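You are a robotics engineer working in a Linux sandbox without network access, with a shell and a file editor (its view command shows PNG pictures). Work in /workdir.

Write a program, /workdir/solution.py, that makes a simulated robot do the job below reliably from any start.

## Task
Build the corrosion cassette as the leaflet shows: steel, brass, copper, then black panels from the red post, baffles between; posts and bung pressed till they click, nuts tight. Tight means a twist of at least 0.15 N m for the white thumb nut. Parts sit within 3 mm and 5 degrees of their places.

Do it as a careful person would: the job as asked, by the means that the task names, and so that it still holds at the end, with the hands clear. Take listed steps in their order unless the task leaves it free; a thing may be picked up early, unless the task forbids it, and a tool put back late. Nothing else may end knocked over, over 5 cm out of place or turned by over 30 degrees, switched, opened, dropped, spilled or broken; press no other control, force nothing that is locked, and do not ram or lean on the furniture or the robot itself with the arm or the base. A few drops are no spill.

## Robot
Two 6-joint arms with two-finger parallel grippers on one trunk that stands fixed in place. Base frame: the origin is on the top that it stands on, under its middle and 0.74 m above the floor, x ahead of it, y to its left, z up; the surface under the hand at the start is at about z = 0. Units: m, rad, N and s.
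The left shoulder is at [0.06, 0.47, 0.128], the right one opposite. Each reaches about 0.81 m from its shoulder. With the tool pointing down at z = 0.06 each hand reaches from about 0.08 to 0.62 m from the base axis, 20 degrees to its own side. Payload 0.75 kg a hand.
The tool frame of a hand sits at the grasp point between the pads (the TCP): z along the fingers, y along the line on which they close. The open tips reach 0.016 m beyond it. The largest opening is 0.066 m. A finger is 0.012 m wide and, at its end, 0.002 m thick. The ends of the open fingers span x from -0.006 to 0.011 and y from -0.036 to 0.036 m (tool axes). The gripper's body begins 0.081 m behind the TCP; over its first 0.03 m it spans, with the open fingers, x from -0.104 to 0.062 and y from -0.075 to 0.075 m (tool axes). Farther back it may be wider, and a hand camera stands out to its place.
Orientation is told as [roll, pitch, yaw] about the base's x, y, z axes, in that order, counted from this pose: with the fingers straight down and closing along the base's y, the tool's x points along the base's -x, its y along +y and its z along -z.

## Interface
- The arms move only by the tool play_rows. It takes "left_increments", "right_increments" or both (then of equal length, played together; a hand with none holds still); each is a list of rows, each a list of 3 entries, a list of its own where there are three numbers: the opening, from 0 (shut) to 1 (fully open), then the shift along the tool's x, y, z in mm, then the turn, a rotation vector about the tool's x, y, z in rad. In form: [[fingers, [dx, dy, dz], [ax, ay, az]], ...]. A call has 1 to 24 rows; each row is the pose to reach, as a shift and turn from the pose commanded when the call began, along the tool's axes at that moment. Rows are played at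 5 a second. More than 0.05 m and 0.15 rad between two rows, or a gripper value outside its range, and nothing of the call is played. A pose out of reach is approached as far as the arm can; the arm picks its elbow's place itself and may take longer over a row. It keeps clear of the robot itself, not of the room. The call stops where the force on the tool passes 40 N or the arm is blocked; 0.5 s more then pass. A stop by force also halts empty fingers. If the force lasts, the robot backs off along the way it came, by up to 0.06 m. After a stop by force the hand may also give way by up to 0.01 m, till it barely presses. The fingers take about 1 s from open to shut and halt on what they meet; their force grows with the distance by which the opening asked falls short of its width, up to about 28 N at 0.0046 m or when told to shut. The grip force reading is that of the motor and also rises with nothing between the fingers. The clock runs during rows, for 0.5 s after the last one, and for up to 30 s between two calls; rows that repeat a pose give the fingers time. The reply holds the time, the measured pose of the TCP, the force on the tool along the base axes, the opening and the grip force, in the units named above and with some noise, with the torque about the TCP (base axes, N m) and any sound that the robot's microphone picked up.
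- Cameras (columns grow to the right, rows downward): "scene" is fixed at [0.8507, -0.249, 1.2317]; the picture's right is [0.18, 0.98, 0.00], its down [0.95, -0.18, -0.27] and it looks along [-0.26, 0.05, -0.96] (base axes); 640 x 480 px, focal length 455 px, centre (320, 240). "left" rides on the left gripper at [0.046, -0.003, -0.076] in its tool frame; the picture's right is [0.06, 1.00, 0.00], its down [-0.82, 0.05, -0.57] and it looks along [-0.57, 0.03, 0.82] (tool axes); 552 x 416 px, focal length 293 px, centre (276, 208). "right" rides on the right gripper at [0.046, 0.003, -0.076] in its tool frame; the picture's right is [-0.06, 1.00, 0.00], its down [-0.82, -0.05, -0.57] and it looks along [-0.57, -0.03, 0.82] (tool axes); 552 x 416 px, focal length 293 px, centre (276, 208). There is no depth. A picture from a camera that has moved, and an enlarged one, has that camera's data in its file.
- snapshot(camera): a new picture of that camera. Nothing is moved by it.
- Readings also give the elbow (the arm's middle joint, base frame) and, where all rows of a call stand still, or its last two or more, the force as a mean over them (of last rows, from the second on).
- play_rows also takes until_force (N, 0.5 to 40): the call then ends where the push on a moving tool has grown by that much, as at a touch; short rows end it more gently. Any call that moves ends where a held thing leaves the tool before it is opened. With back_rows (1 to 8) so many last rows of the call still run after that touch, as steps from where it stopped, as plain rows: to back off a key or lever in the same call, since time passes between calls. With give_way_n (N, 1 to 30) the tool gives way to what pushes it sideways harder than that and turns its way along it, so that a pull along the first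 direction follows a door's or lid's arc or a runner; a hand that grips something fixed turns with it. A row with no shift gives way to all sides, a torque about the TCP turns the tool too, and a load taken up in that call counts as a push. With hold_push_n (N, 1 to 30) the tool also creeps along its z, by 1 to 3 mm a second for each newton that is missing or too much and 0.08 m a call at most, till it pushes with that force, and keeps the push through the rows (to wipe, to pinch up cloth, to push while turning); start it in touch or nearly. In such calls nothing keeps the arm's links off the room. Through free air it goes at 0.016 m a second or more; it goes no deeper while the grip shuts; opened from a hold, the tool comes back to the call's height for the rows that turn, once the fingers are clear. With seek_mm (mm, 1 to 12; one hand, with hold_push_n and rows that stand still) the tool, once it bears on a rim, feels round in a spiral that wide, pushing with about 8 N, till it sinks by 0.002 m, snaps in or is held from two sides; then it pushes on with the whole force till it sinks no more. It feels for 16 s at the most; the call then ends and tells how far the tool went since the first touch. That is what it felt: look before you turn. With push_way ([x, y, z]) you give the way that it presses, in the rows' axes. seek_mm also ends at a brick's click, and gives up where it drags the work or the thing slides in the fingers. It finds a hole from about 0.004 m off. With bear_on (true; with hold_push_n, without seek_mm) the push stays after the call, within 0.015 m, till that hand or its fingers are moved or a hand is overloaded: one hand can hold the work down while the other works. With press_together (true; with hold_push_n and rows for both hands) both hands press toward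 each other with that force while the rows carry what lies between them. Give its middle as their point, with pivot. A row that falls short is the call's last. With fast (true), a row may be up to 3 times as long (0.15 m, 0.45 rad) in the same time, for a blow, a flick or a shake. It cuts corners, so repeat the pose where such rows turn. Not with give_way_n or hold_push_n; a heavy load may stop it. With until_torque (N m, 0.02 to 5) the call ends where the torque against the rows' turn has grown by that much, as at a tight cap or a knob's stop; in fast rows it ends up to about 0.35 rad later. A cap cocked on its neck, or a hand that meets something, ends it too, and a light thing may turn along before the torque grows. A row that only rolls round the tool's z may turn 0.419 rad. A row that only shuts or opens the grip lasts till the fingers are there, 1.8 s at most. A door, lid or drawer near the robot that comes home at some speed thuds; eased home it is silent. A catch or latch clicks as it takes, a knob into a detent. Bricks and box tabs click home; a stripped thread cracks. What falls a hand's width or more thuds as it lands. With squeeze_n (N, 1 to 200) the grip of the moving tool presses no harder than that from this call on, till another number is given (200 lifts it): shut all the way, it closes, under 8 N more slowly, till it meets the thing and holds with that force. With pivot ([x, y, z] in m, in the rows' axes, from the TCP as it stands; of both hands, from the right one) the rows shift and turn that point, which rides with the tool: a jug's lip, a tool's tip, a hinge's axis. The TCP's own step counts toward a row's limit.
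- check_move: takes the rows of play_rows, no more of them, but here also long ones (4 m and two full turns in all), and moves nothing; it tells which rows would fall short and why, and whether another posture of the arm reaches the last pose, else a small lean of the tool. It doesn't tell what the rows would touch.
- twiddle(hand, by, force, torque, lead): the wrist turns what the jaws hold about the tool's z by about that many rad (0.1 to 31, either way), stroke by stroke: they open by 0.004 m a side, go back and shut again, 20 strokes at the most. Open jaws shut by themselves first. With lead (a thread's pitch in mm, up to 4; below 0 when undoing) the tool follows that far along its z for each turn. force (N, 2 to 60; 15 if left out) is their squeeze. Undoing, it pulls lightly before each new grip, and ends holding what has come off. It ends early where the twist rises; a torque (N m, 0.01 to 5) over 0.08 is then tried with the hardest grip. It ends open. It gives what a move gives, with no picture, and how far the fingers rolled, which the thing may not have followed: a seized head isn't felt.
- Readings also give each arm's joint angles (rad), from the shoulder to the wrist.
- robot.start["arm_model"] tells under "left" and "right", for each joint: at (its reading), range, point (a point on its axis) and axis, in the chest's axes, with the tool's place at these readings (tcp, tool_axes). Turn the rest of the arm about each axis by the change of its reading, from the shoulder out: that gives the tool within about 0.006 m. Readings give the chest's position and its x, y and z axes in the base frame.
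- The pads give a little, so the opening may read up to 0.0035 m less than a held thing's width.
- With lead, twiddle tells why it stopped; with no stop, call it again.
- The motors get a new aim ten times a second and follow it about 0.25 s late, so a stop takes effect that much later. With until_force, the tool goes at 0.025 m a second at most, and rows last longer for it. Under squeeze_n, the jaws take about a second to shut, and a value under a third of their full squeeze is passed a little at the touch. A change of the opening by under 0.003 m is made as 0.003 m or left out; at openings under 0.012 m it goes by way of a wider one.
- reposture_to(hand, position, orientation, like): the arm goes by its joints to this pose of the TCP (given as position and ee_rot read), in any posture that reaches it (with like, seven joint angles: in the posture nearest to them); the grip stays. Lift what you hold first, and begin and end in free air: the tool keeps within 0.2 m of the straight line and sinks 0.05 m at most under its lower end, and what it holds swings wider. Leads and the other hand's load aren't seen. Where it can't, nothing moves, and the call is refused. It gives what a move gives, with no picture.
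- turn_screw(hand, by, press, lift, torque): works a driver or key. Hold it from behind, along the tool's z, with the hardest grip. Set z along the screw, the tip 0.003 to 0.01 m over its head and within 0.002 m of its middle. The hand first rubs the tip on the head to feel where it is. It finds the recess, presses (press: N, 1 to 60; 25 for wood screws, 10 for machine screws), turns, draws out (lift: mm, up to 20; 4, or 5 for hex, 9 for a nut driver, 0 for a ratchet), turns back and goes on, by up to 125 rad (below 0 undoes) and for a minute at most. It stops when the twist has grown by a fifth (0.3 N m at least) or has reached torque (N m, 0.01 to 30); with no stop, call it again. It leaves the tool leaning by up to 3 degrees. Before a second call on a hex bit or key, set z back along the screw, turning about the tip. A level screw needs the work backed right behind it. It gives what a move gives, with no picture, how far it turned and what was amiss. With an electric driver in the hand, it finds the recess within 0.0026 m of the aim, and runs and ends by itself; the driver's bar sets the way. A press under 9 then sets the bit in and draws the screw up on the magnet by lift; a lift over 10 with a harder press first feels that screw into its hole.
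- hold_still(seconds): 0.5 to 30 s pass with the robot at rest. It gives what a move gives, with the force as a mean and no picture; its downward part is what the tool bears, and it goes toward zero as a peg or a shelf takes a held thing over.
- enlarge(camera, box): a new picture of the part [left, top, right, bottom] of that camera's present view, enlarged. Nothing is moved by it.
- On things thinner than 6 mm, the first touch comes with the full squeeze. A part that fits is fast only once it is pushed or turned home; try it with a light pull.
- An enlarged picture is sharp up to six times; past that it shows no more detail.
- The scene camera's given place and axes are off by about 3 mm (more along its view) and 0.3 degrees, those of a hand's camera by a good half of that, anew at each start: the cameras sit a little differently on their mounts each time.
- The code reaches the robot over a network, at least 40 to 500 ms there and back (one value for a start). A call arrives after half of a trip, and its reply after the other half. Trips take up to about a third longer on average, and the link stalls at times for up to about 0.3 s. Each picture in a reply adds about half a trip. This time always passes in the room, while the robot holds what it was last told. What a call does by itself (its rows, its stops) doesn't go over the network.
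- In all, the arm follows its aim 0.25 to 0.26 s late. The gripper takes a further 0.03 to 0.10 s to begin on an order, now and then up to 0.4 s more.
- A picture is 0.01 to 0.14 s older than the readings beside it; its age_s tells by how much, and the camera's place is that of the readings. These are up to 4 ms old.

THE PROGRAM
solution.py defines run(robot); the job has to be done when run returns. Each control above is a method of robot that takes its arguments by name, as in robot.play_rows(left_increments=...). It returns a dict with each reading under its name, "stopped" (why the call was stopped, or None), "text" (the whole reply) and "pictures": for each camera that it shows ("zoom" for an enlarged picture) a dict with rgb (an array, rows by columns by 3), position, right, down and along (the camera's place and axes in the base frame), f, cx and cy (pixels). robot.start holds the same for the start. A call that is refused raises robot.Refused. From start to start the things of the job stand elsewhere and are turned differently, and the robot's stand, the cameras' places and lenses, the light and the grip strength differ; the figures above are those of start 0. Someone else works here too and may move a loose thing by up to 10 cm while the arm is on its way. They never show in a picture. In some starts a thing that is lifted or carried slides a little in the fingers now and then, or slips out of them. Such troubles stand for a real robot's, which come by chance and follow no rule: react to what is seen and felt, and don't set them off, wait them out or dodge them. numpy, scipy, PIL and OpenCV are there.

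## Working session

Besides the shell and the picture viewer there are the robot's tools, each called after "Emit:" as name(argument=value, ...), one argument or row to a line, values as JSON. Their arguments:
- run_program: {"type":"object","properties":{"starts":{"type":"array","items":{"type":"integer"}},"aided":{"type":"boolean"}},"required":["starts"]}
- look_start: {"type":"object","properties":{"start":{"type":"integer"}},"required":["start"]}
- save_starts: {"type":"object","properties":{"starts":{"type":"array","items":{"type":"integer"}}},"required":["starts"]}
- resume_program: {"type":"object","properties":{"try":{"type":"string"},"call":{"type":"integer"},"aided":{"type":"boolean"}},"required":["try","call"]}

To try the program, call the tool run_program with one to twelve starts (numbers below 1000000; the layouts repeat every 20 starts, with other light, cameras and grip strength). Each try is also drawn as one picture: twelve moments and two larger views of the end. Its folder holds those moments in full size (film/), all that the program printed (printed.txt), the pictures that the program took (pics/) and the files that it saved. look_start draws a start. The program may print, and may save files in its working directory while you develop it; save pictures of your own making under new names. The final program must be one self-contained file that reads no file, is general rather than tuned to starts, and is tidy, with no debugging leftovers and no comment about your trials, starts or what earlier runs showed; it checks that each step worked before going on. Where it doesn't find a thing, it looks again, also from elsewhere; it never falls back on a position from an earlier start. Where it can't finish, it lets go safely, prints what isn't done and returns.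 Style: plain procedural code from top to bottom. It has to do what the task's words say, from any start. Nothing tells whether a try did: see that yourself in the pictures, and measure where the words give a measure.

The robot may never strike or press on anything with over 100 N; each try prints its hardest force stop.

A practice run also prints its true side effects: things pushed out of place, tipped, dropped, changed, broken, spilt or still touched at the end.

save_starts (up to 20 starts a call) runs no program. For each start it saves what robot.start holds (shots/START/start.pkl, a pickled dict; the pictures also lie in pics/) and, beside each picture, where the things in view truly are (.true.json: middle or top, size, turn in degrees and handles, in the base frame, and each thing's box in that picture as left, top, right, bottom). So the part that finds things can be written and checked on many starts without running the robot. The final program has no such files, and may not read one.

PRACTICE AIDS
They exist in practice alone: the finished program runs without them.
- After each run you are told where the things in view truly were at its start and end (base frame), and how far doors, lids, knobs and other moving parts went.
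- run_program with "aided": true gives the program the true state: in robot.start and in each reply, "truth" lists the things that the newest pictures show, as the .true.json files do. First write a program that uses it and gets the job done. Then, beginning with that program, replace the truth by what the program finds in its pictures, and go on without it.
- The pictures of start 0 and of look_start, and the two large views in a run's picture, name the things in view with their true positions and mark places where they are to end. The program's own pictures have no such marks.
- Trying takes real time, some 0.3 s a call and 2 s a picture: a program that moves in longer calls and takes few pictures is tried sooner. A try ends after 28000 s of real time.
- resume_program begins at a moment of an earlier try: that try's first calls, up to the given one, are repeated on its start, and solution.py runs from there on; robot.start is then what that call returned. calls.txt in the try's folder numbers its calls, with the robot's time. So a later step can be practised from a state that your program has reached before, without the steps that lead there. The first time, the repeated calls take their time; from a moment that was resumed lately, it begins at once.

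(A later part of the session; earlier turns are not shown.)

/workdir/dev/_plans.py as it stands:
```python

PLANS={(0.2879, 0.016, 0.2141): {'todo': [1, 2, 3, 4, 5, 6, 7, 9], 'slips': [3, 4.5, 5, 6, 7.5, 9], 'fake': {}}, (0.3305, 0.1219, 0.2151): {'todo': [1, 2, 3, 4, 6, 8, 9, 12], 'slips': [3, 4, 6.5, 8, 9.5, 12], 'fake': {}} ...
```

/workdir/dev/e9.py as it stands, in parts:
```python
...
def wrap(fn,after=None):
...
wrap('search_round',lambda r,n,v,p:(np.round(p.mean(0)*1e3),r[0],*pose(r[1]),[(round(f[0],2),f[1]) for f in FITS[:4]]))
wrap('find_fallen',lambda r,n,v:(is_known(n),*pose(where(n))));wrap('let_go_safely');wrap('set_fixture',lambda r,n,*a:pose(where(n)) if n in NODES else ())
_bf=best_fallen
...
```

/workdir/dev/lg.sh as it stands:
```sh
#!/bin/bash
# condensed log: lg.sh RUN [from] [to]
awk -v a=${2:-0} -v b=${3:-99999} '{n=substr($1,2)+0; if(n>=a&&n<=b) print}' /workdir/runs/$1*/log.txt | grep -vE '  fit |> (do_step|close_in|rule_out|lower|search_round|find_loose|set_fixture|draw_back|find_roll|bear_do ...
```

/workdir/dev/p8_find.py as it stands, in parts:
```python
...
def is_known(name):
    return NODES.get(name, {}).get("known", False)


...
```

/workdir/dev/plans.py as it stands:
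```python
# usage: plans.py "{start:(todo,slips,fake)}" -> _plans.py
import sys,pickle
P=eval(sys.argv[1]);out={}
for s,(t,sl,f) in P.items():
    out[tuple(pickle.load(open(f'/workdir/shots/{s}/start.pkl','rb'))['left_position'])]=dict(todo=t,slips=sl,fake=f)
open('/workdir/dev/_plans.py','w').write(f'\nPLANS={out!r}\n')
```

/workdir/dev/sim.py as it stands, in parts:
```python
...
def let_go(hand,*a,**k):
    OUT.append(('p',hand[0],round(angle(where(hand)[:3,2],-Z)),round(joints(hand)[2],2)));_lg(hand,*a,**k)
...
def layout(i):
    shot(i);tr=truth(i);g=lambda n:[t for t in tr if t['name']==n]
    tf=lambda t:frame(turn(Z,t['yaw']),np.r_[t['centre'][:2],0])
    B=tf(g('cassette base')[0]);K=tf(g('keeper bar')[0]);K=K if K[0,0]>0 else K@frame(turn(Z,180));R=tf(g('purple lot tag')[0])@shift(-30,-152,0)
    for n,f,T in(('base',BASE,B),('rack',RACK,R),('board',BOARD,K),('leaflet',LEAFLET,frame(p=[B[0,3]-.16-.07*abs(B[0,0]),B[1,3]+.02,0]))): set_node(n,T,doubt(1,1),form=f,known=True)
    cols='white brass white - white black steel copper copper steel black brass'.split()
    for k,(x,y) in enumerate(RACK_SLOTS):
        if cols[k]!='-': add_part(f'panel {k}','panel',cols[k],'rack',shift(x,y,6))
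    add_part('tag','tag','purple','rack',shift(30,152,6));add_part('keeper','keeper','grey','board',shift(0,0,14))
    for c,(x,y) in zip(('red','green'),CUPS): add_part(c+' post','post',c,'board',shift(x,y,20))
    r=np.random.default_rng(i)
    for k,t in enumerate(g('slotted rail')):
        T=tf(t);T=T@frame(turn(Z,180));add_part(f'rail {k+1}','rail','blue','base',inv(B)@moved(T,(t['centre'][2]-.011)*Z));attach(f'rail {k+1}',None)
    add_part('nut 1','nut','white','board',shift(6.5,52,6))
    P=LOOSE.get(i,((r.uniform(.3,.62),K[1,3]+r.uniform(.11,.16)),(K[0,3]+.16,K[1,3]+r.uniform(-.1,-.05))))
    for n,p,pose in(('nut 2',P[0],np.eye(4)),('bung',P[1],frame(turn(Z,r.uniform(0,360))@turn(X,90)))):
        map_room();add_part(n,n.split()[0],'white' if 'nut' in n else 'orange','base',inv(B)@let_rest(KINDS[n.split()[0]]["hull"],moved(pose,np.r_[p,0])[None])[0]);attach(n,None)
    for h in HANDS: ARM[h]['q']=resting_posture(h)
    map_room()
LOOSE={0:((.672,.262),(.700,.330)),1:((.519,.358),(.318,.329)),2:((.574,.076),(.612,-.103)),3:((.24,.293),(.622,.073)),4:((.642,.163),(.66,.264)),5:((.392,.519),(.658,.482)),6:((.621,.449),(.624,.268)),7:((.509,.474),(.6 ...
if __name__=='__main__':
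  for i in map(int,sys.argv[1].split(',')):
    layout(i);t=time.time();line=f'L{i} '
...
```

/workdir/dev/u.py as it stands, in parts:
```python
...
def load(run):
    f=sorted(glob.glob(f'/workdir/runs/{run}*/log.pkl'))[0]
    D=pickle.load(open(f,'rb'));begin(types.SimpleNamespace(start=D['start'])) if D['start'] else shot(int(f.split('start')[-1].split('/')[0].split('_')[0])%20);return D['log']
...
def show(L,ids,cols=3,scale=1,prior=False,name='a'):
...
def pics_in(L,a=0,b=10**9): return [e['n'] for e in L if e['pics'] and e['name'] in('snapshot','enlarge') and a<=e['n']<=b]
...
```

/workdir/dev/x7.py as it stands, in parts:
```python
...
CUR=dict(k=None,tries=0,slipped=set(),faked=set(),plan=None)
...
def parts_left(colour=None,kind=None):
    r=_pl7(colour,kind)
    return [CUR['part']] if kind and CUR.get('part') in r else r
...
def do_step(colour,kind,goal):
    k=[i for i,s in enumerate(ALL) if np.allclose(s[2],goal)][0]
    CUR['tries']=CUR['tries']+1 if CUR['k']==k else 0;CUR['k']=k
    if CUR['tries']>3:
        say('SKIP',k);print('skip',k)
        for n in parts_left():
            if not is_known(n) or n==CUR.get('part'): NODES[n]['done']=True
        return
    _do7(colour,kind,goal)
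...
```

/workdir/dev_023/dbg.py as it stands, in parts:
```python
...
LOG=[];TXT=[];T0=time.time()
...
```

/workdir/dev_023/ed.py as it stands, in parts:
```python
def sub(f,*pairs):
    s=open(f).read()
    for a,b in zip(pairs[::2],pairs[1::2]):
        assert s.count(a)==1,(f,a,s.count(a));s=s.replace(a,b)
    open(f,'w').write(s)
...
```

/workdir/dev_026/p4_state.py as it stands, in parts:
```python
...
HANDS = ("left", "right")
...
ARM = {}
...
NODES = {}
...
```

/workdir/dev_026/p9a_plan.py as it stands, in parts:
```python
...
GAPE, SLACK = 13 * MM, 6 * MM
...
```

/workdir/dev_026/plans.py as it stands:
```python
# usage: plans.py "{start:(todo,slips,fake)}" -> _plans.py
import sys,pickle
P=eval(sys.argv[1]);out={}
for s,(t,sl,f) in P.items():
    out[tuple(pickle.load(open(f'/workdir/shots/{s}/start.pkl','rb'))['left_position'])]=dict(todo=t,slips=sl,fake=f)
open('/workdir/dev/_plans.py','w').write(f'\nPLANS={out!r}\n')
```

```bash
cd /workdir/dev; python3 - <<'E'
exec(open('ed.py').read())
sub('x7.py','''        for n in parts_left():
            if not is_known(n) or n==CUR.get('part'): NODES[n]['done']=True
''','''        for h in HANDS:
            if ARM[h]['holds']: n=ARM[h]['holds'];let_go(h,None,SLACK);NODES[n]['known']=False
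        for n in parts_left():
            if not is_known(n) or n==CUR.get('part'): NODES[n]['done']=True
''')
open('x7.py','a').write('''
_call7=call
def call(control,**a):
    if len(LOG)>CAP and control=='play_rows': raise RuntimeError('call cap')
    return _call7(control,**a)
CAP=640
''')
sub('e9.py',"wrap('find_fallen',","wrap('find_again',lambda r,n,v:(is_known(n),));wrap('find_fallen',")
E
python3 plans.py "{6:([1,2,3,4,5,6],[3,4,5.5,6],{}),13:([1,2,5,6,8,9],[5.5,6.5,8.5,9],{}),17:([14,15,16,17,18],[15,17,18.5],{}),0:([0,14,15,16,17,19],[0,14,16,17.5],{})}"; python3 go.py None e9.py _plans.py x7.py; timeout 500 python3 sim.py 0,6 2>&1 | tail -30 | cut -c1-160
```

```text
L0 bun[14]L30>0R45>45 rai[10]L15R38>45 rai[4]L30>30 pan[0]R30>30 pan[3]R15>15 pan[3]R30>30 pan[4]R30>30 pan[4]R30>30 pan[5]R30>30b.6 pan[7]R30L59>45 pan[7]R30L5
L6 bun[14]L30>0R45>45 rai[4]L30>30 rai[3]L30>30 pan[0]R15>15 pan[3]R15>15 pan[2]R30>30 pan[3]R15>15 pan[4]R30>30 pan[3]R60>60 pan[5]R45>45 pan[7]R30L18>45 pan[7
```

```bash
cd /workdir; ls runs | tail -5; tail -c 300 solution.py; python3 -m pyflakes solution.py | head -5
```

```text
026_start8
027_start13
027_start17
027_start2
027_start6
g.norm(np.subtract(p,robot.start['left_position'])));CUR['plan']=PLANS[key]
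    steps=lambda:[ALL[k] for k in CUR['plan']['todo']]
    _run7(robot)

_call7=call
def call(control,**a):
    if len(LOG)>CAP and control=='play_rows': raise RuntimeError('call cap')
    return _call7(control,**a)
CAP=640
python3.13: No module named pyflakes
```

Emit:
run_program(
  starts=[6,13,17,0],
)

```text
start 6: the program ran to its end; ended at 925 s after 435 calls; force stops 0; side effects: none; picture: runs/028_start6/film.png
truly, at the start (base frame, m): cassette base middle [0.423, 0.001, 0.016], turned 81.0 degrees; slotted rail middle [0.465, 0.232, 0.017], turned 180.0 degrees; slotted rail middle [0.465, 0.274, 0.017], turned 180.0 degrees; steel panel middle [0.5, -0.279, 0.036], turned 90.0 degrees; steel panel middle [0.575, -0.321, 0.036], turned 90.0 degrees; white baffle middle [0.425, -0.363, 0.036], turned 90.0 degrees; brass panel middle [0.575, -0.237, 0.036], turned 90.0 degrees; brass panel middle [0.425, -0.321, 0.036], turned 90.0 degrees; white baffle middle [0.5, -0.363, 0.036], turned 90.0 degrees; copper panel middle [0.575, -0.363, 0.036], turned 90.0 degrees; copper panel middle [0.5, -0.237, 0.036], turned 90.0 degrees; white baffle middle [0.425, -0.279, 0.036], turned 90.0 degrees; anodised panel middle [0.575, -0.279, 0.036], turned 90.0 degrees; anodised panel middle [0.5, -0.321, 0.036], turned 90.0 degrees; keeper bar middle [0.466, 0.32, 0.02], turned 180.0 degrees; purple lot tag middle [0.348, -0.27, 0.027], turned 90.0 degrees
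truly, at the end (base frame, m): cassette base middle [0.423, 0.001, 0.016], turned 81.0 degrees; slotted rail middle [0.399, 0.005, 0.029], turned 81.0 degrees; slotted rail middle [0.447, -0.003, 0.029], turned -99.0 degrees; steel panel middle [0.341, -0.324, 0.008], turned 10.0 degrees; steel panel middle [0.411, -0.078, 0.056], turned 81.0 degrees; white baffle middle [0.425, -0.363, 0.036], turned 90.0 degrees; brass panel middle [0.575, -0.237, 0.036], turned 90.0 degrees; brass panel middle [0.418, -0.038, 0.056], turned 81.0 degrees; white baffle middle [0.5, -0.363, 0.036], turned 90.0 degrees; copper panel middle [0.575, -0.363, 0.036], turned 90.0 degrees; copper panel middle [0.5, -0.237, 0.036], turned 90.0 degrees; white baffle middle [0.414, -0.058, 0.056], turned -99.0 degrees; anodised panel middle [0.575, -0.279, 0.036], turned 90.0 degrees; anodised panel middle [0.5, -0.321, 0.036], turned 90.0 degrees; keeper bar middle [0.466, 0.32, 0.02], turned 180.0 degrees; purple lot tag middle [0.348, -0.27, 0.027], turned 90.0 degrees
127 trouble: the panel 6 has slipped out of the right hand
161 trouble: emulated slip
219 trouble: emulated slip
288 trouble: emulated slip in travel
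343 trouble: the panel 1 is not where it was
375 trouble: emulated slip
The cassette is built.

start 13: the program ran to its end; ended at 756 s after 409 calls; force stops 0; side effects: none; picture: runs/028_start13/film.png
truly, at the start (base frame, m): cassette base middle [0.499, 0.026, 0.016], turned 89.0 degrees; slotted rail middle [0.627, 0.122, 0.014], turned -79.0 degrees; slotted rail middle [0.519, 0.277, 0.017], turned -178.0 degrees; steel panel middle [0.539, -0.297, 0.036], turned 91.0 degrees; steel panel middle [0.614, -0.337, 0.036], turned 91.0 degrees; white baffle middle [0.465, -0.382, 0.036], turned 91.0 degrees; brass panel middle [0.613, -0.253, 0.036], turned 91.0 degrees; brass panel middle [0.465, -0.34, 0.036], turned 91.0 degrees; white baffle middle [0.54, -0.381, 0.036], turned 91.0 degrees; copper panel middle [0.615, -0.379, 0.036], turned 91.0 degrees; copper panel middle [0.538, -0.255, 0.036], turned 91.0 degrees; white baffle middle [0.464, -0.298, 0.036], turned 91.0 degrees; anodised panel middle [0.614, -0.295, 0.036], turned 91.0 degrees; anodised panel middle [0.539, -0.339, 0.036], turned 91.0 degrees; keeper bar middle [0.518, 0.323, 0.02], turned -178.0 degrees; purple lot tag middle [0.386, -0.291, 0.027], turned 91.0 degrees
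truly, at the end (base frame, m): cassette base middle [0.499, 0.026, 0.016], turned 89.0 degrees; slotted rail middle [0.523, 0.025, 0.029], turned -91.0 degrees; slotted rail middle [0.475, 0.026, 0.029], turned 89.0 degrees; steel panel middle [0.539, -0.297, 0.036], turned 91.0 degrees; steel panel middle [0.614, -0.337, 0.036], turned 91.0 degrees; white baffle middle [0.598, -0.087, 0.002], turned 94.0 degrees; brass panel middle [0.618, 0.006, 0.025], turned 115.0 degrees; brass panel middle [0.465, -0.34, 0.036], turned 91.0 degrees; white baffle middle [0.54, -0.38, 0.036], turned 91.0 degrees; copper panel middle [0.615, -0.379, 0.036], turned 91.0 degrees; copper panel middle [0.5, 0.046, 0.056], turned -91.0 degrees; white baffle middle [0.498, -0.034, 0.056], turned 89.0 degrees; anodised panel middle [0.614, -0.295, 0.036], turned 91.0 degrees; anodised panel middle [0.539, -0.338, 0.036], turned 91.0 degrees; keeper bar middle [0.518, 0.323, 0.02], turned -178.0 degrees; purple lot tag middle [0.386, -0.291, 0.027], turned 91.0 degrees
116 trouble: emulated slip in travel
184 trouble: emulated slip in travel
208 trouble: there is no way to handle the panel 11
220 trouble: there is no way to handle the panel 11
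232 trouble: there is no way to handle the panel 11
skip 6
255 trouble: emulated slip in travel
275 trouble: there is no way to handle the panel 0
287 trouble: there is no way to handle the panel 0
299 trouble: there is no way to handle the panel 0
skip 8
324 trouble: emulated slip
The cassette is built.

start 17: the program ran to its end; ended at 1265 s after 647 calls; force stops 0; side effects: none; picture: runs/028_start17/film.png
truly, at the start (base frame, m): cassette base middle [0.461, 0.02, 0.016], turned 91.0 degrees; slotted rail middle [0.465, 0.232, 0.017], turned 180.0 degrees; slotted rail middle [0.465, 0.274, 0.017], turned 180.0 degrees; steel panel middle [0.491, -0.283, 0.036], turned 89.0 degrees; steel panel middle [0.566, -0.326, 0.036], turned 89.0 degrees; white baffle middle [0.415, -0.366, 0.036], turned 89.0 degrees; brass panel middle [0.567, -0.242, 0.036], turned 89.0 degrees; brass panel middle [0.416, -0.324, 0.036], turned 89.0 degrees; white baffle middle [0.49, -0.367, 0.036], turned 89.0 degrees; copper panel middle [0.565, -0.368, 0.036], turned 89.0 degrees; copper panel middle [0.492, -0.241, 0.036], turned 89.0 degrees; white baffle middle [0.416, -0.282, 0.036], turned 89.0 degrees; anodised panel middle [0.566, -0.284, 0.036], turned 89.0 degrees; anodised panel middle [0.491, -0.325, 0.036], turned 89.0 degrees; keeper bar middle [0.466, 0.32, 0.02], turned 180.0 degrees; purple lot tag middle [0.339, -0.272, 0.027], turned 89.0 degrees
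truly, at the end (base frame, m): cassette base middle [0.456, 0.018, 0.016], turned 89.0 degrees; slotted rail middle [0.465, 0.232, 0.017], turned 180.0 degrees; slotted rail middle [0.465, 0.274, 0.017], turned 180.0 degrees; steel panel middle [0.491, -0.283, 0.036], turned 89.0 degrees; steel panel middle [0.566, -0.326, 0.036], turned 89.0 degrees; white baffle middle [0.415, -0.366, 0.036], turned 89.0 degrees; brass panel middle [0.567, -0.242, 0.036], turned 89.0 degrees; brass panel middle [0.416, -0.324, 0.036], turned 89.0 degrees; white baffle middle [0.49, -0.367, 0.036], turned 89.0 degrees; copper panel middle [0.565, -0.368, 0.036], turned 89.0 degrees; copper panel middle [0.492, -0.241, 0.036], turned 89.0 degrees; white baffle middle [0.416, -0.282, 0.036], turned 89.0 degrees; anodised panel middle [0.566, -0.284, 0.036], turned 89.0 degrees; anodised panel middle [0.491, -0.325, 0.036], turned 89.0 degrees; keeper bar middle [0.457, 0.018, 0.093], turned -91.0 degrees; purple lot tag middle [0.339, -0.272, 0.027], turned 89.0 degrees
106 trouble: emulated slip
147 trouble: the green post is not where it was
303 trouble: emulated slip
405 trouble: the nut 1 does not go into its place
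629 trouble: emulated slip in travel
644 error: RuntimeError('call cap')
*k)
           ~^^^^^^^^
  File "solution.py", line 1586, in find_again
    if search(name, view):
       ~~~~~~^^^^^^^^^^^^
  File "solution.py", line 2497, in g
    try: r=f(*a,**k)
           ~^^^^^^^^
  File "solution.py", line 1556, in find_fallen
    score, T = search_round(name, view, points)
               ~~~~~~~~~~~~^^^^^^^^^^^^^^^^^^^^
  File "solution.py", line 2497, in g
    try: r=f(*a,**k)
           ~^^^^^^^^
  File "solution.py", line 1529, in search_round
    set_fingers(hand, FULL_OPENING)
    ~~~~~~~~~~~^^^^^^^^^^^^^^^^^^^^
  File "solution.py", line 792, in set_fingers
    return call("play_rows", **{hand + "_increments": [row] * 3}, squeeze_n=squeeze)
  File "solution.py", line 2609, in call
    if len(LOG)>CAP and control=='play_rows': raise RuntimeError('call cap')
                                              ^^^^^^^^^^^^^^^^^^^^^^^^^^^^^^
RuntimeError: call cap

start 0: the program ran to its end; ended at 1414 s after 641 calls; force stops 0; side effects: none; picture: runs/028_start0/film.png
truly, at the start (base frame, m): cassette base middle [0.49, -0.013, 0.016], turned 85.0 degrees; slotted rail middle [0.582, 0.216, 0.017], turned 178.0 degrees; slotted rail middle [0.515, 0.274, 0.017], turned 180.0 degrees; steel panel middle [0.55, -0.279, 0.036], turned 90.0 degrees; steel panel middle [0.625, -0.321, 0.036], turned 90.0 degrees; white baffle middle [0.475, -0.363, 0.036], turned 90.0 degrees; brass panel middle [0.475, -0.321, 0.036], turned 90.0 degrees; white baffle middle [0.55, -0.363, 0.036], turned 90.0 degrees; copper panel middle [0.625, -0.363, 0.036], turned 90.0 degrees; white baffle middle [0.475, -0.279, 0.036], turned 90.0 degrees; anodised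 panel middle [0.625, -0.279, 0.036], turned 90.0 degrees; anodised panel middle [0.55, -0.321, 0.036], turned 90.0 degrees; keeper bar middle [0.516, 0.32, 0.02], turned 180.0 degrees; purple lot tag middle [0.398, -0.27, 0.027], turned 90.0 degrees; red post middle [0.395, 0.372, 0.061], turned 90.0 degrees; white thumb nut middle [0.522, 0.372, 0.017], turned 90.0 degrees
truly, at the end (base frame, m): cassette base middle [0.488, -0.014, 0.016], turned 84.0 degrees; slotted rail middle [0.582, 0.216, 0.017], turned 178.0 degrees; slotted rail middle [0.515, 0.274, 0.017], turned 180.0 degrees; steel panel middle [0.55, -0.279, 0.036], turned 90.0 degrees; steel panel middle [0.625, -0.321, 0.036], turned 90.0 degrees; white baffle middle [0.475, -0.363, 0.036], turned 90.0 degrees; brass panel middle [0.475, -0.321, 0.036], turned 90.0 degrees; white baffle middle [0.55, -0.363, 0.036], turned 90.0 degrees; copper panel middle [0.625, -0.363, 0.036], turned 90.0 degrees; white baffle middle [0.475, -0.279, 0.036], turned 90.0 degrees; anodised panel middle [0.625, -0.279, 0.036], turned 90.0 degrees; anodised panel middle [0.55, -0.321, 0.036], turned 90.0 degrees; keeper bar middle [0.488, -0.015, 0.093], turned 85.0 degrees; purple lot tag middle [0.548, 0.051, 0.039], turned 85.0 degrees; red post middle [0.474, -0.162, 0.059], turned -95.0 degrees; white thumb nut middle [0.474, -0.162, 0.11], turned -46.0 degrees
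56 trouble: emulated slip
148 trouble: emulated slip
264 trouble: emulated slip
368 trouble: emulated slip in travel
387 trouble: there is no way to handle the nut 1
396 trouble: there is no way to handle the nut 1
The cassette is built.
```

```bash
cd /workdir/dev; W=175 ./lg.sh 028_start6 110 290 | grep -v "> take_stock\|> find_again\|< find_again\|> insert" | head -60; W=175 ./lg.sh 028_start13 184 300 | grep "find_fallen\|search_round"
```

```text
[114] < lower True [-0, 0.2, -0] 0.5 tilt 30 bend 1.09
[118] < insert None [0, 0.4, -0] 1.6
[118] STEP 3 steel panel t 230.5 real 256
[118] > take right panel 6  0.0 
[126] < close_in True tilt 15 bend 1.46 w 2.1 [0.7, -0.5, -0.2]
[127] STOP stopped in row 7 (right hand): the held thing left the tool; the commanded pose is now the measured one
[127] TROUBLE the panel 6 has slipped out of the right hand
[150] < search_round  [506, -298, 41] 0.8 [504, -276, 6] [-0, 0.01, 1] [0.01, 1, -0.01] []
[150] < find_fallen True True [504, -276, 6] [-0, 0.01, 1] [0.01, 1, -0.01]
[150] STEP 3 steel panel t 305.3 real 331
[150] > take right panel 6  0.0 
[157] < close_in True tilt 15 bend 1.46 w 2.1 [0.2, 0.6, -0.6]
[161] EMULATED SLIP panel 6
[161] TROUBLE emulated slip
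[181] < search_round  [505, -299, 40] 0.82 [507, -276, 6] [0, 0, 1] [-0.01, 1, -0] []
[181] < find_fallen True True [507, -276, 6] [0, 0, 1] [-0.01, 1, -0]
[181] STEP 3 steel panel t 386.4 real 416
[181] > take right panel 6  0.0 
[189] < close_in True tilt 15 bend 1.45 w 2.1 [0.1, 0.5, -0.7]
[204] < lower True [-0, -0.9, -0.4] 0.2 tilt 15 bend 1.17
[208] < insert None [0, -1.1, -0.5] 0.2
[208] STEP 4 steel panel t 451.0 real 471
[208] > take right panel 9  0.0 
[215] < close_in True tilt 15 bend 1.20 w 2.1 [-0.2, 0.7, -0.9]
[219] EMULATED SLIP panel 9
[219] TROUBLE emulated slip
[240] < search_round  [567, -316, 50] 0.9 [571, -317, 6] [-0.01, -0.08, 1] [-0.01, 1, 0.08] []
[240] < find_fallen True True [571, -317, 6] [-0.01, -0.08, 1] [-0.01, 1, 0.08]
[240] STEP 4 steel panel t 516.5 real 545
[240] > take right panel 9  0.0 
[248] < close_in True tilt 17 bend 1.30 w 2.1 [1.3, 0.2, 0.8]
[270] < lower True [0.1, -0, -0] 0.2 tilt 16 bend 1.08
[274] < insert None [-0, -0.2, -0.3] 0.2
[274] STEP 5 white panel t 585.1 real 607
[274] > take right panel 2  0.0 
[283] < close_in True tilt 30 bend 1.96 w 1.8 [0.8, -0.5, 0.8]
[288] EMULATED SLIP in travel panel 2 [440, -102, 164]
[288] TROUBLE emulated slip in travel
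[208] < search_round  [623, 4, 30] 1.18 [649, 17, 25] [-0.91, -0.41, -0] [-0.41, 0.91, -0.02] []
[208] < find_fallen True True [649, 17, 25] [-0.91, -0.41, -0] [-0.41, 0.91, -0.02]
[275] < search_round  [600, -84, 15] 1.23 [605, -58, 2] [-0.12, -0.99, -0] [-0, -0, 1] []
[275] < find_fallen True True [605, -58, 2] [-0.12, -0.99, -0] [-0, -0, 1]
```

```bash
cd /workdir/dev; W=175 ./lg.sh 028_start6 288 440 | grep -v "> take_stock\|> find_again\|< find_again"; ls ../runs/028_start6/film; rm -f ../pics/a.png; python3 - <<'E'
exec(open('rp.py').read())
L=load('028_start6')
ks=pics_in(L,204,345);print([(k,L[k]['args']['camera'][0]) for k in ks])
E
```

```text
[288] EMULATED SLIP in travel panel 2 [440, -102, 164]
[288] TROUBLE emulated slip in travel
[306] < search_round  [455, -172, 34] 1.04 [431, -209, 8] [0.14, 0.95, 0.29] [0.04, 0.28, -0.96] []
[306] < find_fallen True True [431, -209, 8] [0.14, 0.95, 0.29] [0.04, 0.28, -0.96]
[306] STEP 5 white panel t 647.4 real 684
[306] > take right panel 2  0.05 
[315] < close_in True tilt 4 bend 1.22 w 48.6 [0.3, -0, -1]
[317] > insert panel 2 
[334] < lower True [0, -0.6, -0.2] 0.4 tilt 70 bend 1.72
[339] < insert None [0.2, -0.6, -0.2] 0.2
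[339] STEP 6 brass panel t 717.6 real 753
[339] > take right panel 1  0.0 
[343] TROUBLE the panel 1 is not where it was
[365] < search_round  [439, -314, 47] 1.03 [432, -318, 6] [-0, 0, 1] [-0, 1, -0] []
[365] < find_fallen True True [432, -318, 6] [-0, 0, 1] [-0, 1, -0]
[365] STEP 6 brass panel t 770.0 real 818
[365] > take right panel 1  0.0 
[371] < close_in True tilt 30 bend 2.04 w 2.1 [1.6, -0.2, -0]
[375] EMULATED SLIP panel 1
[375] TROUBLE emulated slip
[395] < search_round  [425, -318, 45] 0.99 [422, -318, 5] [-0.01, -0.08, 1] [-0, 1, 0.08] []
[395] < find_fallen True True [422, -318, 5] [-0.01, -0.08, 1] [-0, 1, 0.08]
[395] STEP 6 brass panel t 837.5 real 892
[395] > take right panel 1  0.0 
[402] < close_in True tilt 17 bend 1.91 w 2.1 [0.3, -0.4, -0.3]
[404] > insert panel 1 
[421] < lower True [0.6, -0.7, -0.4] 0.8 tilt 16 bend 0.81
[425] < insert None [0.1, -1.1, -0.5] 0.4
[425] > let_go_safely
[432] time 976.33
00_0s.png
01_35s.png
02_78s.png
03_121s.png
04_175s.png
05_243s.png
06_293s.png
07_437s.png
08_574s.png
09_713s.png
10_811s.png
11_925s.png
[(206, 'l'), (207, 'r'), (210, 's'), (211, 'r'), (216, 'r'), (225, 's'), (226, 's'), (227, 's'), (228, 's'), (229, 's'), (230, 's'), (231, 's'), (232, 's'), (235, 'r'), (238, 'r'), (241, 's'), (242, 'r'), (249, 'r'), (251, 's'), (253, 'l'), (254, 'r'), (258, 'l'), (259, 'r'), (268, 'l'), (269, 'r'), (272, 'l'), (273, 'r'), (275, 's'), (276, 'r'), (284, 'r'), (291, 's'), (292, 's'), (293, 's'), (294, 's'), (295, 's'), (296, 's'), (297, 's'), (298, 's'), (301, 'r'), (304, 'r'), (307, 's'), (308, 'r'), (316, 'r'), (318, 's'), (321, 'l'), (322, 'r'), (324, 'l'), (325, 'r'), (332, 'l'), (333, 'r'), (336, 'l'), (337, 'r'), (338, 's'), (341, 's'), (342, 'r')]
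```

View /workdir/runs/028_start6/film.png

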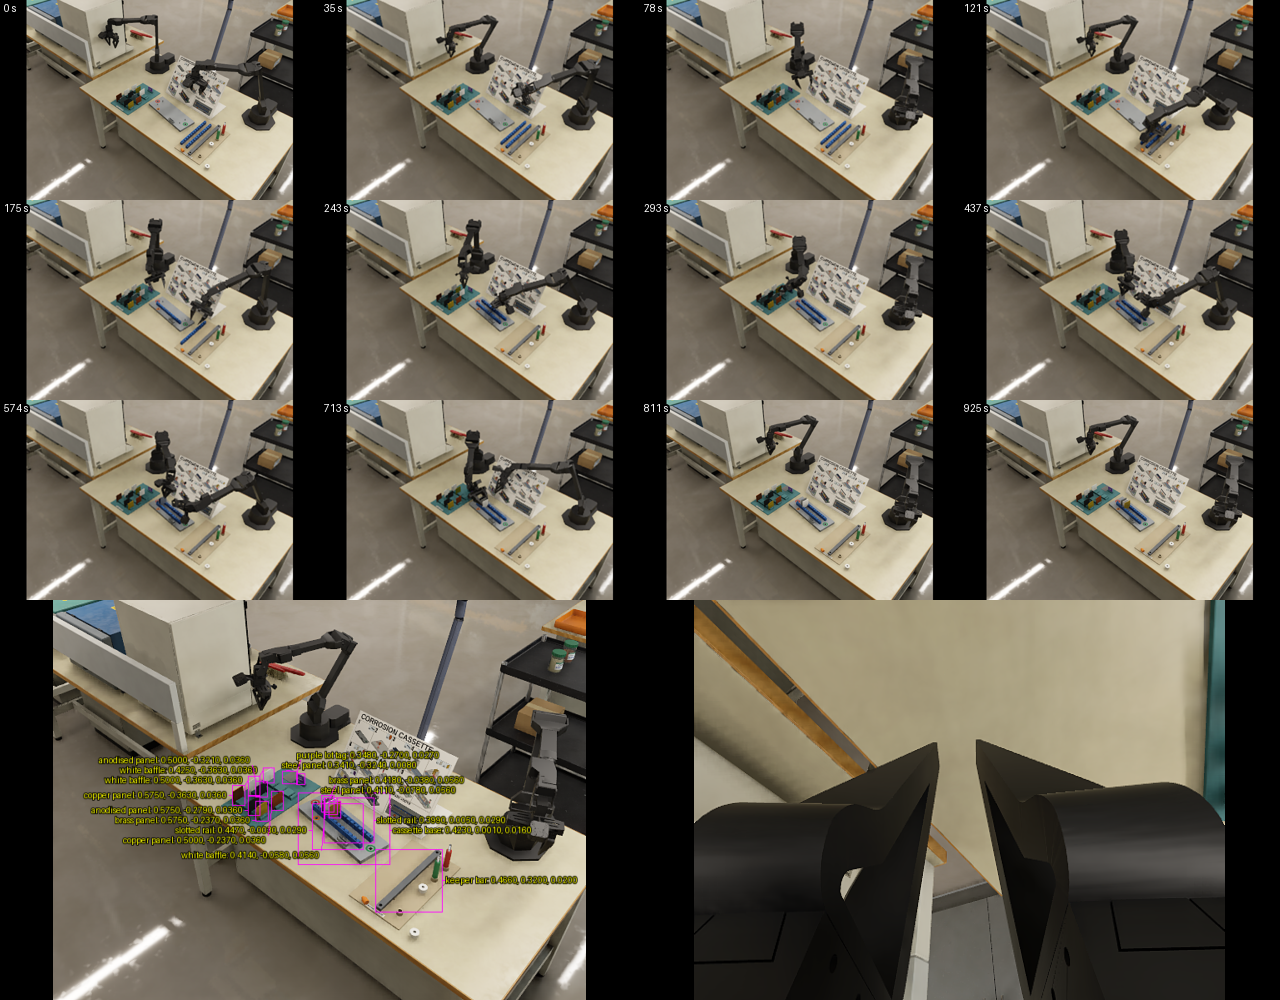

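```bash
cd /workdir/dev; rm -f ../pics/a.png; python3 - <<'E'
exec(open('rp.py').read())
L=load('028_start6')
show(L,[321,324,332,333,336,337,338,342],4,.75)
for k in range(326,343): 
    e=L[k];r=e['last'];print(k,e['name'],np.round(np.array(r['right_position'])*1e3),r['right_wrist_force'],r['right_width'],r['right_grasp_force'],e['r'].get('heard'))
E
```

```text
326 play_rows [408. -63.  88.] [-5.0, -2.8, 3.2] 0.0486 31.8 None
327 play_rows [407. -62.  85.] [-4.4, -4.6, 2.0] 0.0486 32.9 None
328 play_rows [407. -62.  85.] [7.2, 5.5, -7.3] 0.0486 33.0 None
329 play_rows [407. -62.  86.] [3.1, 2.9, -7.9] 0.0486 32.7 None
330 play_rows [407. -62.  76.] [1.1, 2.6, 4.2] 0.0486 32.6 None
331 play_rows [408. -62.  70.] [-0.6, -1.9, 5.5] 0.0486 32.7 None
332 enlarge [408. -62.  70.] [-0.6, -1.9, 5.5] 0.0486 32.7 None
333 enlarge [408. -62.  70.] [-0.6, -1.9, 5.5] 0.0486 32.7 None
334 play_rows [408. -62.  68.] [-3.8, -2.4, 4.2] 0.0556 0.0 None
335 play_rows [ 402. -105.   83.] [10.0, 6.5, -7.4] 0.0556 0.2 None
336 enlarge [ 402. -105.   83.] [10.0, 6.5, -7.4] 0.0556 0.2 None
337 enlarge [ 402. -105.   83.] [10.0, 6.5, -7.4] 0.0556 0.2 None
338 enlarge [ 402. -105.   83.] [10.0, 6.5, -7.4] 0.0556 0.2 None
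339 play_rows [ 362. -282.  132.] [10.1, 6.5, -0.1] 0.049 32.8 None
340 play_rows [ 394. -326.  102.] [1.0, 0.5, 4.3] 0.049 33.1 None
341 enlarge [ 394. -326.  102.] [1.0, 0.5, 4.3] 0.049 33.1 None
342 enlarge [ 394. -326.  102.] [1.0, 0.5, 4.3] 0.049 33.1 None
```

View /workdir/pics/a.png

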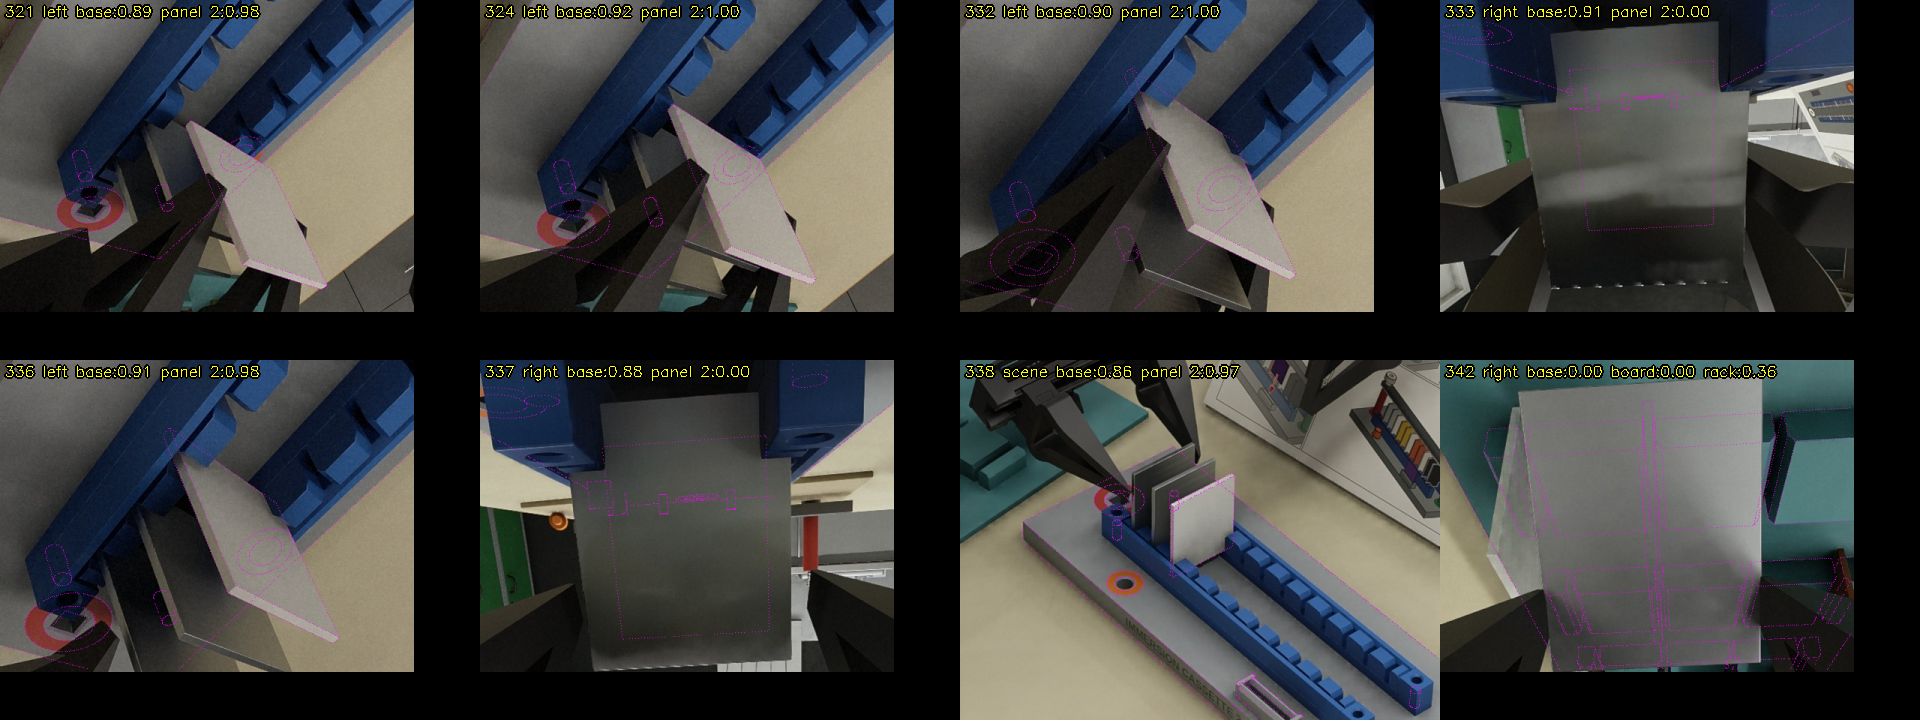

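```bash
cd /workdir/dev; W=165 ./lg.sh 028_start17 100 640 | grep -v "> take_stock\|> find_again\|< find_again\|> insert\|STRAY" | head -75
```

```text
[102] < close_in True tilt 0 bend 1.73 w 16.6 [-0.4, -0.2, -0.4]
[106] EMULATED SLIP green post
[106] TROUBLE emulated slip
[128] < search_round  [440, 488, 16] 0.87 [395, 479, 9] [0.98, 0.22, -0] [0.04, -0.18, -0.98] []
[128] < find_fallen True True [395, 479, 9] [0.98, 0.22, -0] [0.04, -0.18, -0.98]
[129] < find_loose True [398, 502, 6] [0.05, -0, 1]
[129] STEP 15 green post t 221.0 real 268
[129] > take left green post  0.02 
[132] < find_roll None [396, 479, 8] [0.98, 0.22, -0.01] [0.03, -0.18, -0.98]
[138] < close_in True tilt 10 bend 1.68 w 16.5 [2.2, -3.5, 2.3]
[140] > hand_over green post 
[147] TROUBLE the green post is not where it was
[165] < search_round  [389, 519, 15] 0.25 [392, 519, 28] [-0.01, -0.01, -1] [-0.63, 0.77, -0.01] []
[173] < search_round  [625, 336, 31] 0.66 [395, 505, 7] [0.01, -0.01, 1] [0.8, 0.6, -0] []
[181] < search_round  [622, 292, 19] 0.71 [393, 509, 5] [0.01, -0.02, 1] [0.8, 0.6, 0.01] []
[185] < search_round  [490, 541, 15] 0.28 [398, 523, 7] [-0.48, -0.36, 0.8] [0.64, 0.48, 0.6] []
[189] < search_round  [248, 559, 14] 0.73 [396, 517, 9] [0.06, 0.06, 1] [0.8, 0.6, -0.08] []
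[189] < find_fallen False False [398, 501, 6] [0.05, -0, 1] [0.8, 0.6, -0.04]
[190] < find_loose True [391, 519, 1] [0.04, 0, 1]
[190] STEP 15 green post t 466.8 real 625
[190] > hand_over green post 
[197] < close_in False tilt 35 bend 1.33 w 54.0 [-1.3, -1.1, 42.3]
[197] > hand_over green post 
[210] < close_in True tilt 90 bend 1.22 w 16.4 [-0.6, 0.2, 0.1]
[213] > hand_over green post 
[225] < close_in True tilt 13 bend 1.24 w 16.4 [-0.4, -0.8, -1.4]
[255] SOUND ['heard: snap']
[256] < bear_down None 2
[258] < lower True [1.4, -1.9, -1.2] 5.3 tilt 30 bend 1.24
[262] < insert None [0.6, -0.4, -1] 5.4
[262] STEP 16 grey keeper t 612.2 real 754
[262] > take left keeper  0.02 
[268] < close_in True tilt 30 bend 0.97 w 19.2 [-0, -0.6, 0.4]
[286] < lower True [-0.3, -0.6, 1.6] 1.2 tilt 30 bend 0.93
[291] < insert None [-0.7, -0.5, -0.2] 0.2
[291] STEP 17 white nut t 658.2 real 803
[291] > take left nut 1  0.03 
[299] < close_in True tilt 61 bend 1.67 w 25.9 [-0.1, 0.5, -0.7]
[303] EMULATED SLIP nut 1
[303] TROUBLE emulated slip
[325] < search_round  [472, 350, 19] 1.02 [470, 361, 20] [0.39, -0.92, -0.01] [-0.87, -0.38, 0.33] []
[325] < find_fallen True True [470, 361, 20] [0.39, -0.92, -0.01] [-0.87, -0.38, 0.33]
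[325] STEP 17 white nut t 718.9 real 885
[325] > take left nut 1  0.03 
[332] < close_in True tilt 31 bend 1.08 w 26.7 [-0.6, 0.3, -0.5]
[352] < lower False [-1, 0.7, 11.3] 0.4 tilt 61 bend 0.76
[365] < lower False [0.3, 0.5, 6.8] 1.9 tilt 61 bend 0.77
[374] < lower False [0.3, 2.1, 14.3] 0.3 tilt 63 bend 0.78
[382] < lower False [-1, 0.4, 14] 1.4 tilt 63 bend 0.79
[395] < lower False [-0.8, 0.6, 16] 1.3 tilt 65 bend 0.83
[405] < lower False [1.6, -0.4, 2.7] 1.5 tilt 66 bend 0.88
[405] TROUBLE the nut 1 does not go into its place
[419] STEP 17 white nut t 846.5 real 1031
[441] < lower False [-1.2, 0.3, 10] 0.3 tilt 67 bend 0.74
[455] < lower False [1.2, -1.6, 12.1] 0.4 tilt 67 bend 0.76
[468] < lower False [0.4, -0, 12.9] 1.3 tilt 67 bend 0.75
[483] < lower False [0.9, 0.9, 14.2] 0.4 tilt 69 bend 0.77
[494] < lower True [0.1, -0, 1.8] 1.5 tilt 70 bend 0.80
[498] < insert None [-0.3, -0.4, 1.8] 1.3
[498] > screw_down nut 1 
[498] stroke right 30 380 240
[601] STOP stopped in row 21 (right hand): the torque grew by the amount asked; the commanded pose is now the measured one
[604] > twist_taken right nut 1   24
[616] < twist_taken 0.29
[617] STEP 18 white nut t 1219.3 real 1419
[617] > take left nut 2  0.03 
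[625] < close_in True tilt 13 bend 2.08 w 25.9 [-0.4, 0.8, -1.4]
[629] EMULATED SLIP in travel nut 2 [464, 393, 92]
[629] TROUBLE emulated slip in travel
```

```bash
cd /workdir/dev; W=165 ./lg.sh 028_start0 50 640 | grep -v "> take_stock\|> find_again\|< find_again\|> insert\|STRAY" | head -75
```

```text
[52] < close_in True tilt 30 bend 0.69 w 23.8 [-0, 0.4, 0.2]
[56] EMULATED SLIP bung
[56] TROUBLE emulated slip
[75] < search_round  [707, 320, 15] 0.9 [704, 327, 9] [0.24, -0.97, -0.02] [0.97, 0.24, 0.09] []
[75] < find_fallen True True [704, 327, 9] [0.24, -0.97, -0.02] [0.97, 0.24, 0.09]
[75] STEP 0 orange bung t 177.5 real 212
[75] > take left bung  0.02 
[84] < close_in True tilt 35 bend 0.78 w 23.8 [0.3, -0.6, 0.7]
[86] > set_down bung 
[93] > take right bung  0.02 
[102] < close_in True tilt 45 bend 1.00 w 16.8 [-0.5, -0.7, -0.1]
[127] SOUND ['heard: snap']
[128] < bear_down None 1
[131] < lower True [-0.1, -0.2, 0.9] 2.3 tilt 44 bend 1.20
[135] < insert None [-0.1, -0.1, 0.1] 1.6
[135] STEP 14 red post t 299.2 real 324
[135] > take left red post  0.02 
[144] < close_in True tilt 59 bend 2.29 w 16.5 [-0.4, -0, 0.1]
[148] EMULATED SLIP red post
[148] TROUBLE emulated slip
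[166] < search_round  [418, 323, 48] 0.89 [397, 362, 26] [0.42, -0.88, 0.22] [0.87, 0.33, -0.37] []
[166] < find_fallen True True [397, 362, 26] [0.42, -0.88, 0.22] [0.87, 0.33, -0.37]
[166] STEP 14 red post t 372.3 real 423
[166] > take left red post  0.02 
[169] < find_roll None [398, 362, 25] [0.42, -0.88, 0.24] [0.91, 0.41, -0.1]
[169] < close_in False tilt 19 bend 1.54 w 54.0 [-2.5, -0.3, 44.5]
[169] > take left red post  0.02 
[173] < find_roll None [397, 362, 25] [0.42, -0.88, 0.24] [0.91, 0.4, -0.13]
[177] < close_in True tilt 44 bend 2.08 w 16.8 [-0.4, -0.1, -0.1]
[179] > hand_over red post 
[188] < close_in True tilt 45 bend 1.60 w 16.8 [0.3, 0.1, -0.8]
[207] SOUND ['heard: snap']
[208] < bear_down None 2
[210] < lower True [1, -0.1, 0.1] 1.9 tilt 30 bend 1.44
[215] < insert None [0.2, -0.4, -1.1] 1.1
[215] STEP 15 green post t 466.6 real 506
[215] > take left green post  0.02 
[221] < close_in True tilt 15 bend 1.71 w 16.5 [-0.2, 0.3, -0.2]
[245] SOUND ['heard: snap']
[246] < bear_down None 3
[248] < lower True [0.1, 0.8, -0.9] 0.5 tilt 15 bend 1.04
[253] < insert None [-0, 0.1, -0.9] 0.2
[253] STEP 16 grey keeper t 514.4 real 558
[253] > take left keeper  0.02 
[260] < close_in True tilt 45 bend 1.93 w 19.3 [-0.3, 0.1, -0.3]
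[264] EMULATED SLIP keeper
[264] TROUBLE emulated slip
[286] < search_round  [515, 320, 23] 0.75 [507, 319, 14] [0, -0.01, 1] [1, -0, -0] []
[293] < search_round  [541, 282, 110] 0.78 [507, 319, 14] [-0, -0.01, 1] [1, -0, 0] []
[302] < search_round  [586, 261, 149] 0.71 [507, 319, 14] [-0, 0, 1] [1, -0, 0] []
[311] < search_round  [591, 315, 39] 0.82 [507, 319, 12] [-0, 0.01, 1] [1, -0, 0] []
[319] < search_round  [536, 260, 154] 0.72 [507, 319, 14] [-0, 0.02, 1] [1, -0, 0] []
[319] < find_fallen True True [507, 319, 14] [0, -0.01, 1] [1, -0, -0]
[319] STEP 16 grey keeper t 756.5 real 836
[319] > take left keeper  0.02 
[325] < close_in True tilt 46 bend 1.95 w 19.3 [0.9, 0.3, -0.3]
[349] < lower True [-0.4, -0.2, 1.3] 1.7 tilt 47 bend 0.77
[353] < insert None [-0.7, -0.3, -0.7] 0.7
[353] STEP 17 white nut t 823.8 real 904
[353] > take left nut 1  0.03 
[364] < close_in True tilt 15 bend 1.32 w 26.3 [0.4, 0.6, -0.7]
[366] > set_down nut 1 
[368] EMULATED SLIP in travel nut 1 [431, 231, 82]
[368] TROUBLE emulated slip in travel
[387] < search_round  [427, 259, 21] 0.84 [426, 243, 19] [0.04, 1, 0.02] [1, -0.04, 0.05] []
[387] < find_fallen True True [426, 243, 19] [0.04, 1, 0.02] [1, -0.04, 0.05]
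[387] STEP 17 white nut t 895.6 real 1000
[387] TROUBLE there is no way to handle the nut 1
[396] STEP 17 white nut t 927.8 real 1022
[396] TROUBLE there is no way to handle the nut 1
[405] STEP 17 white nut t 936.1 real 1033
[405] > take left nut 1  0.03 
[411] < close_in True tilt 13 bend 1.35 w 26.3 [-0.6, 0.1, -0.5]
[413] > set_down nut 1 
[422] > take right nut 1  0.03 
```

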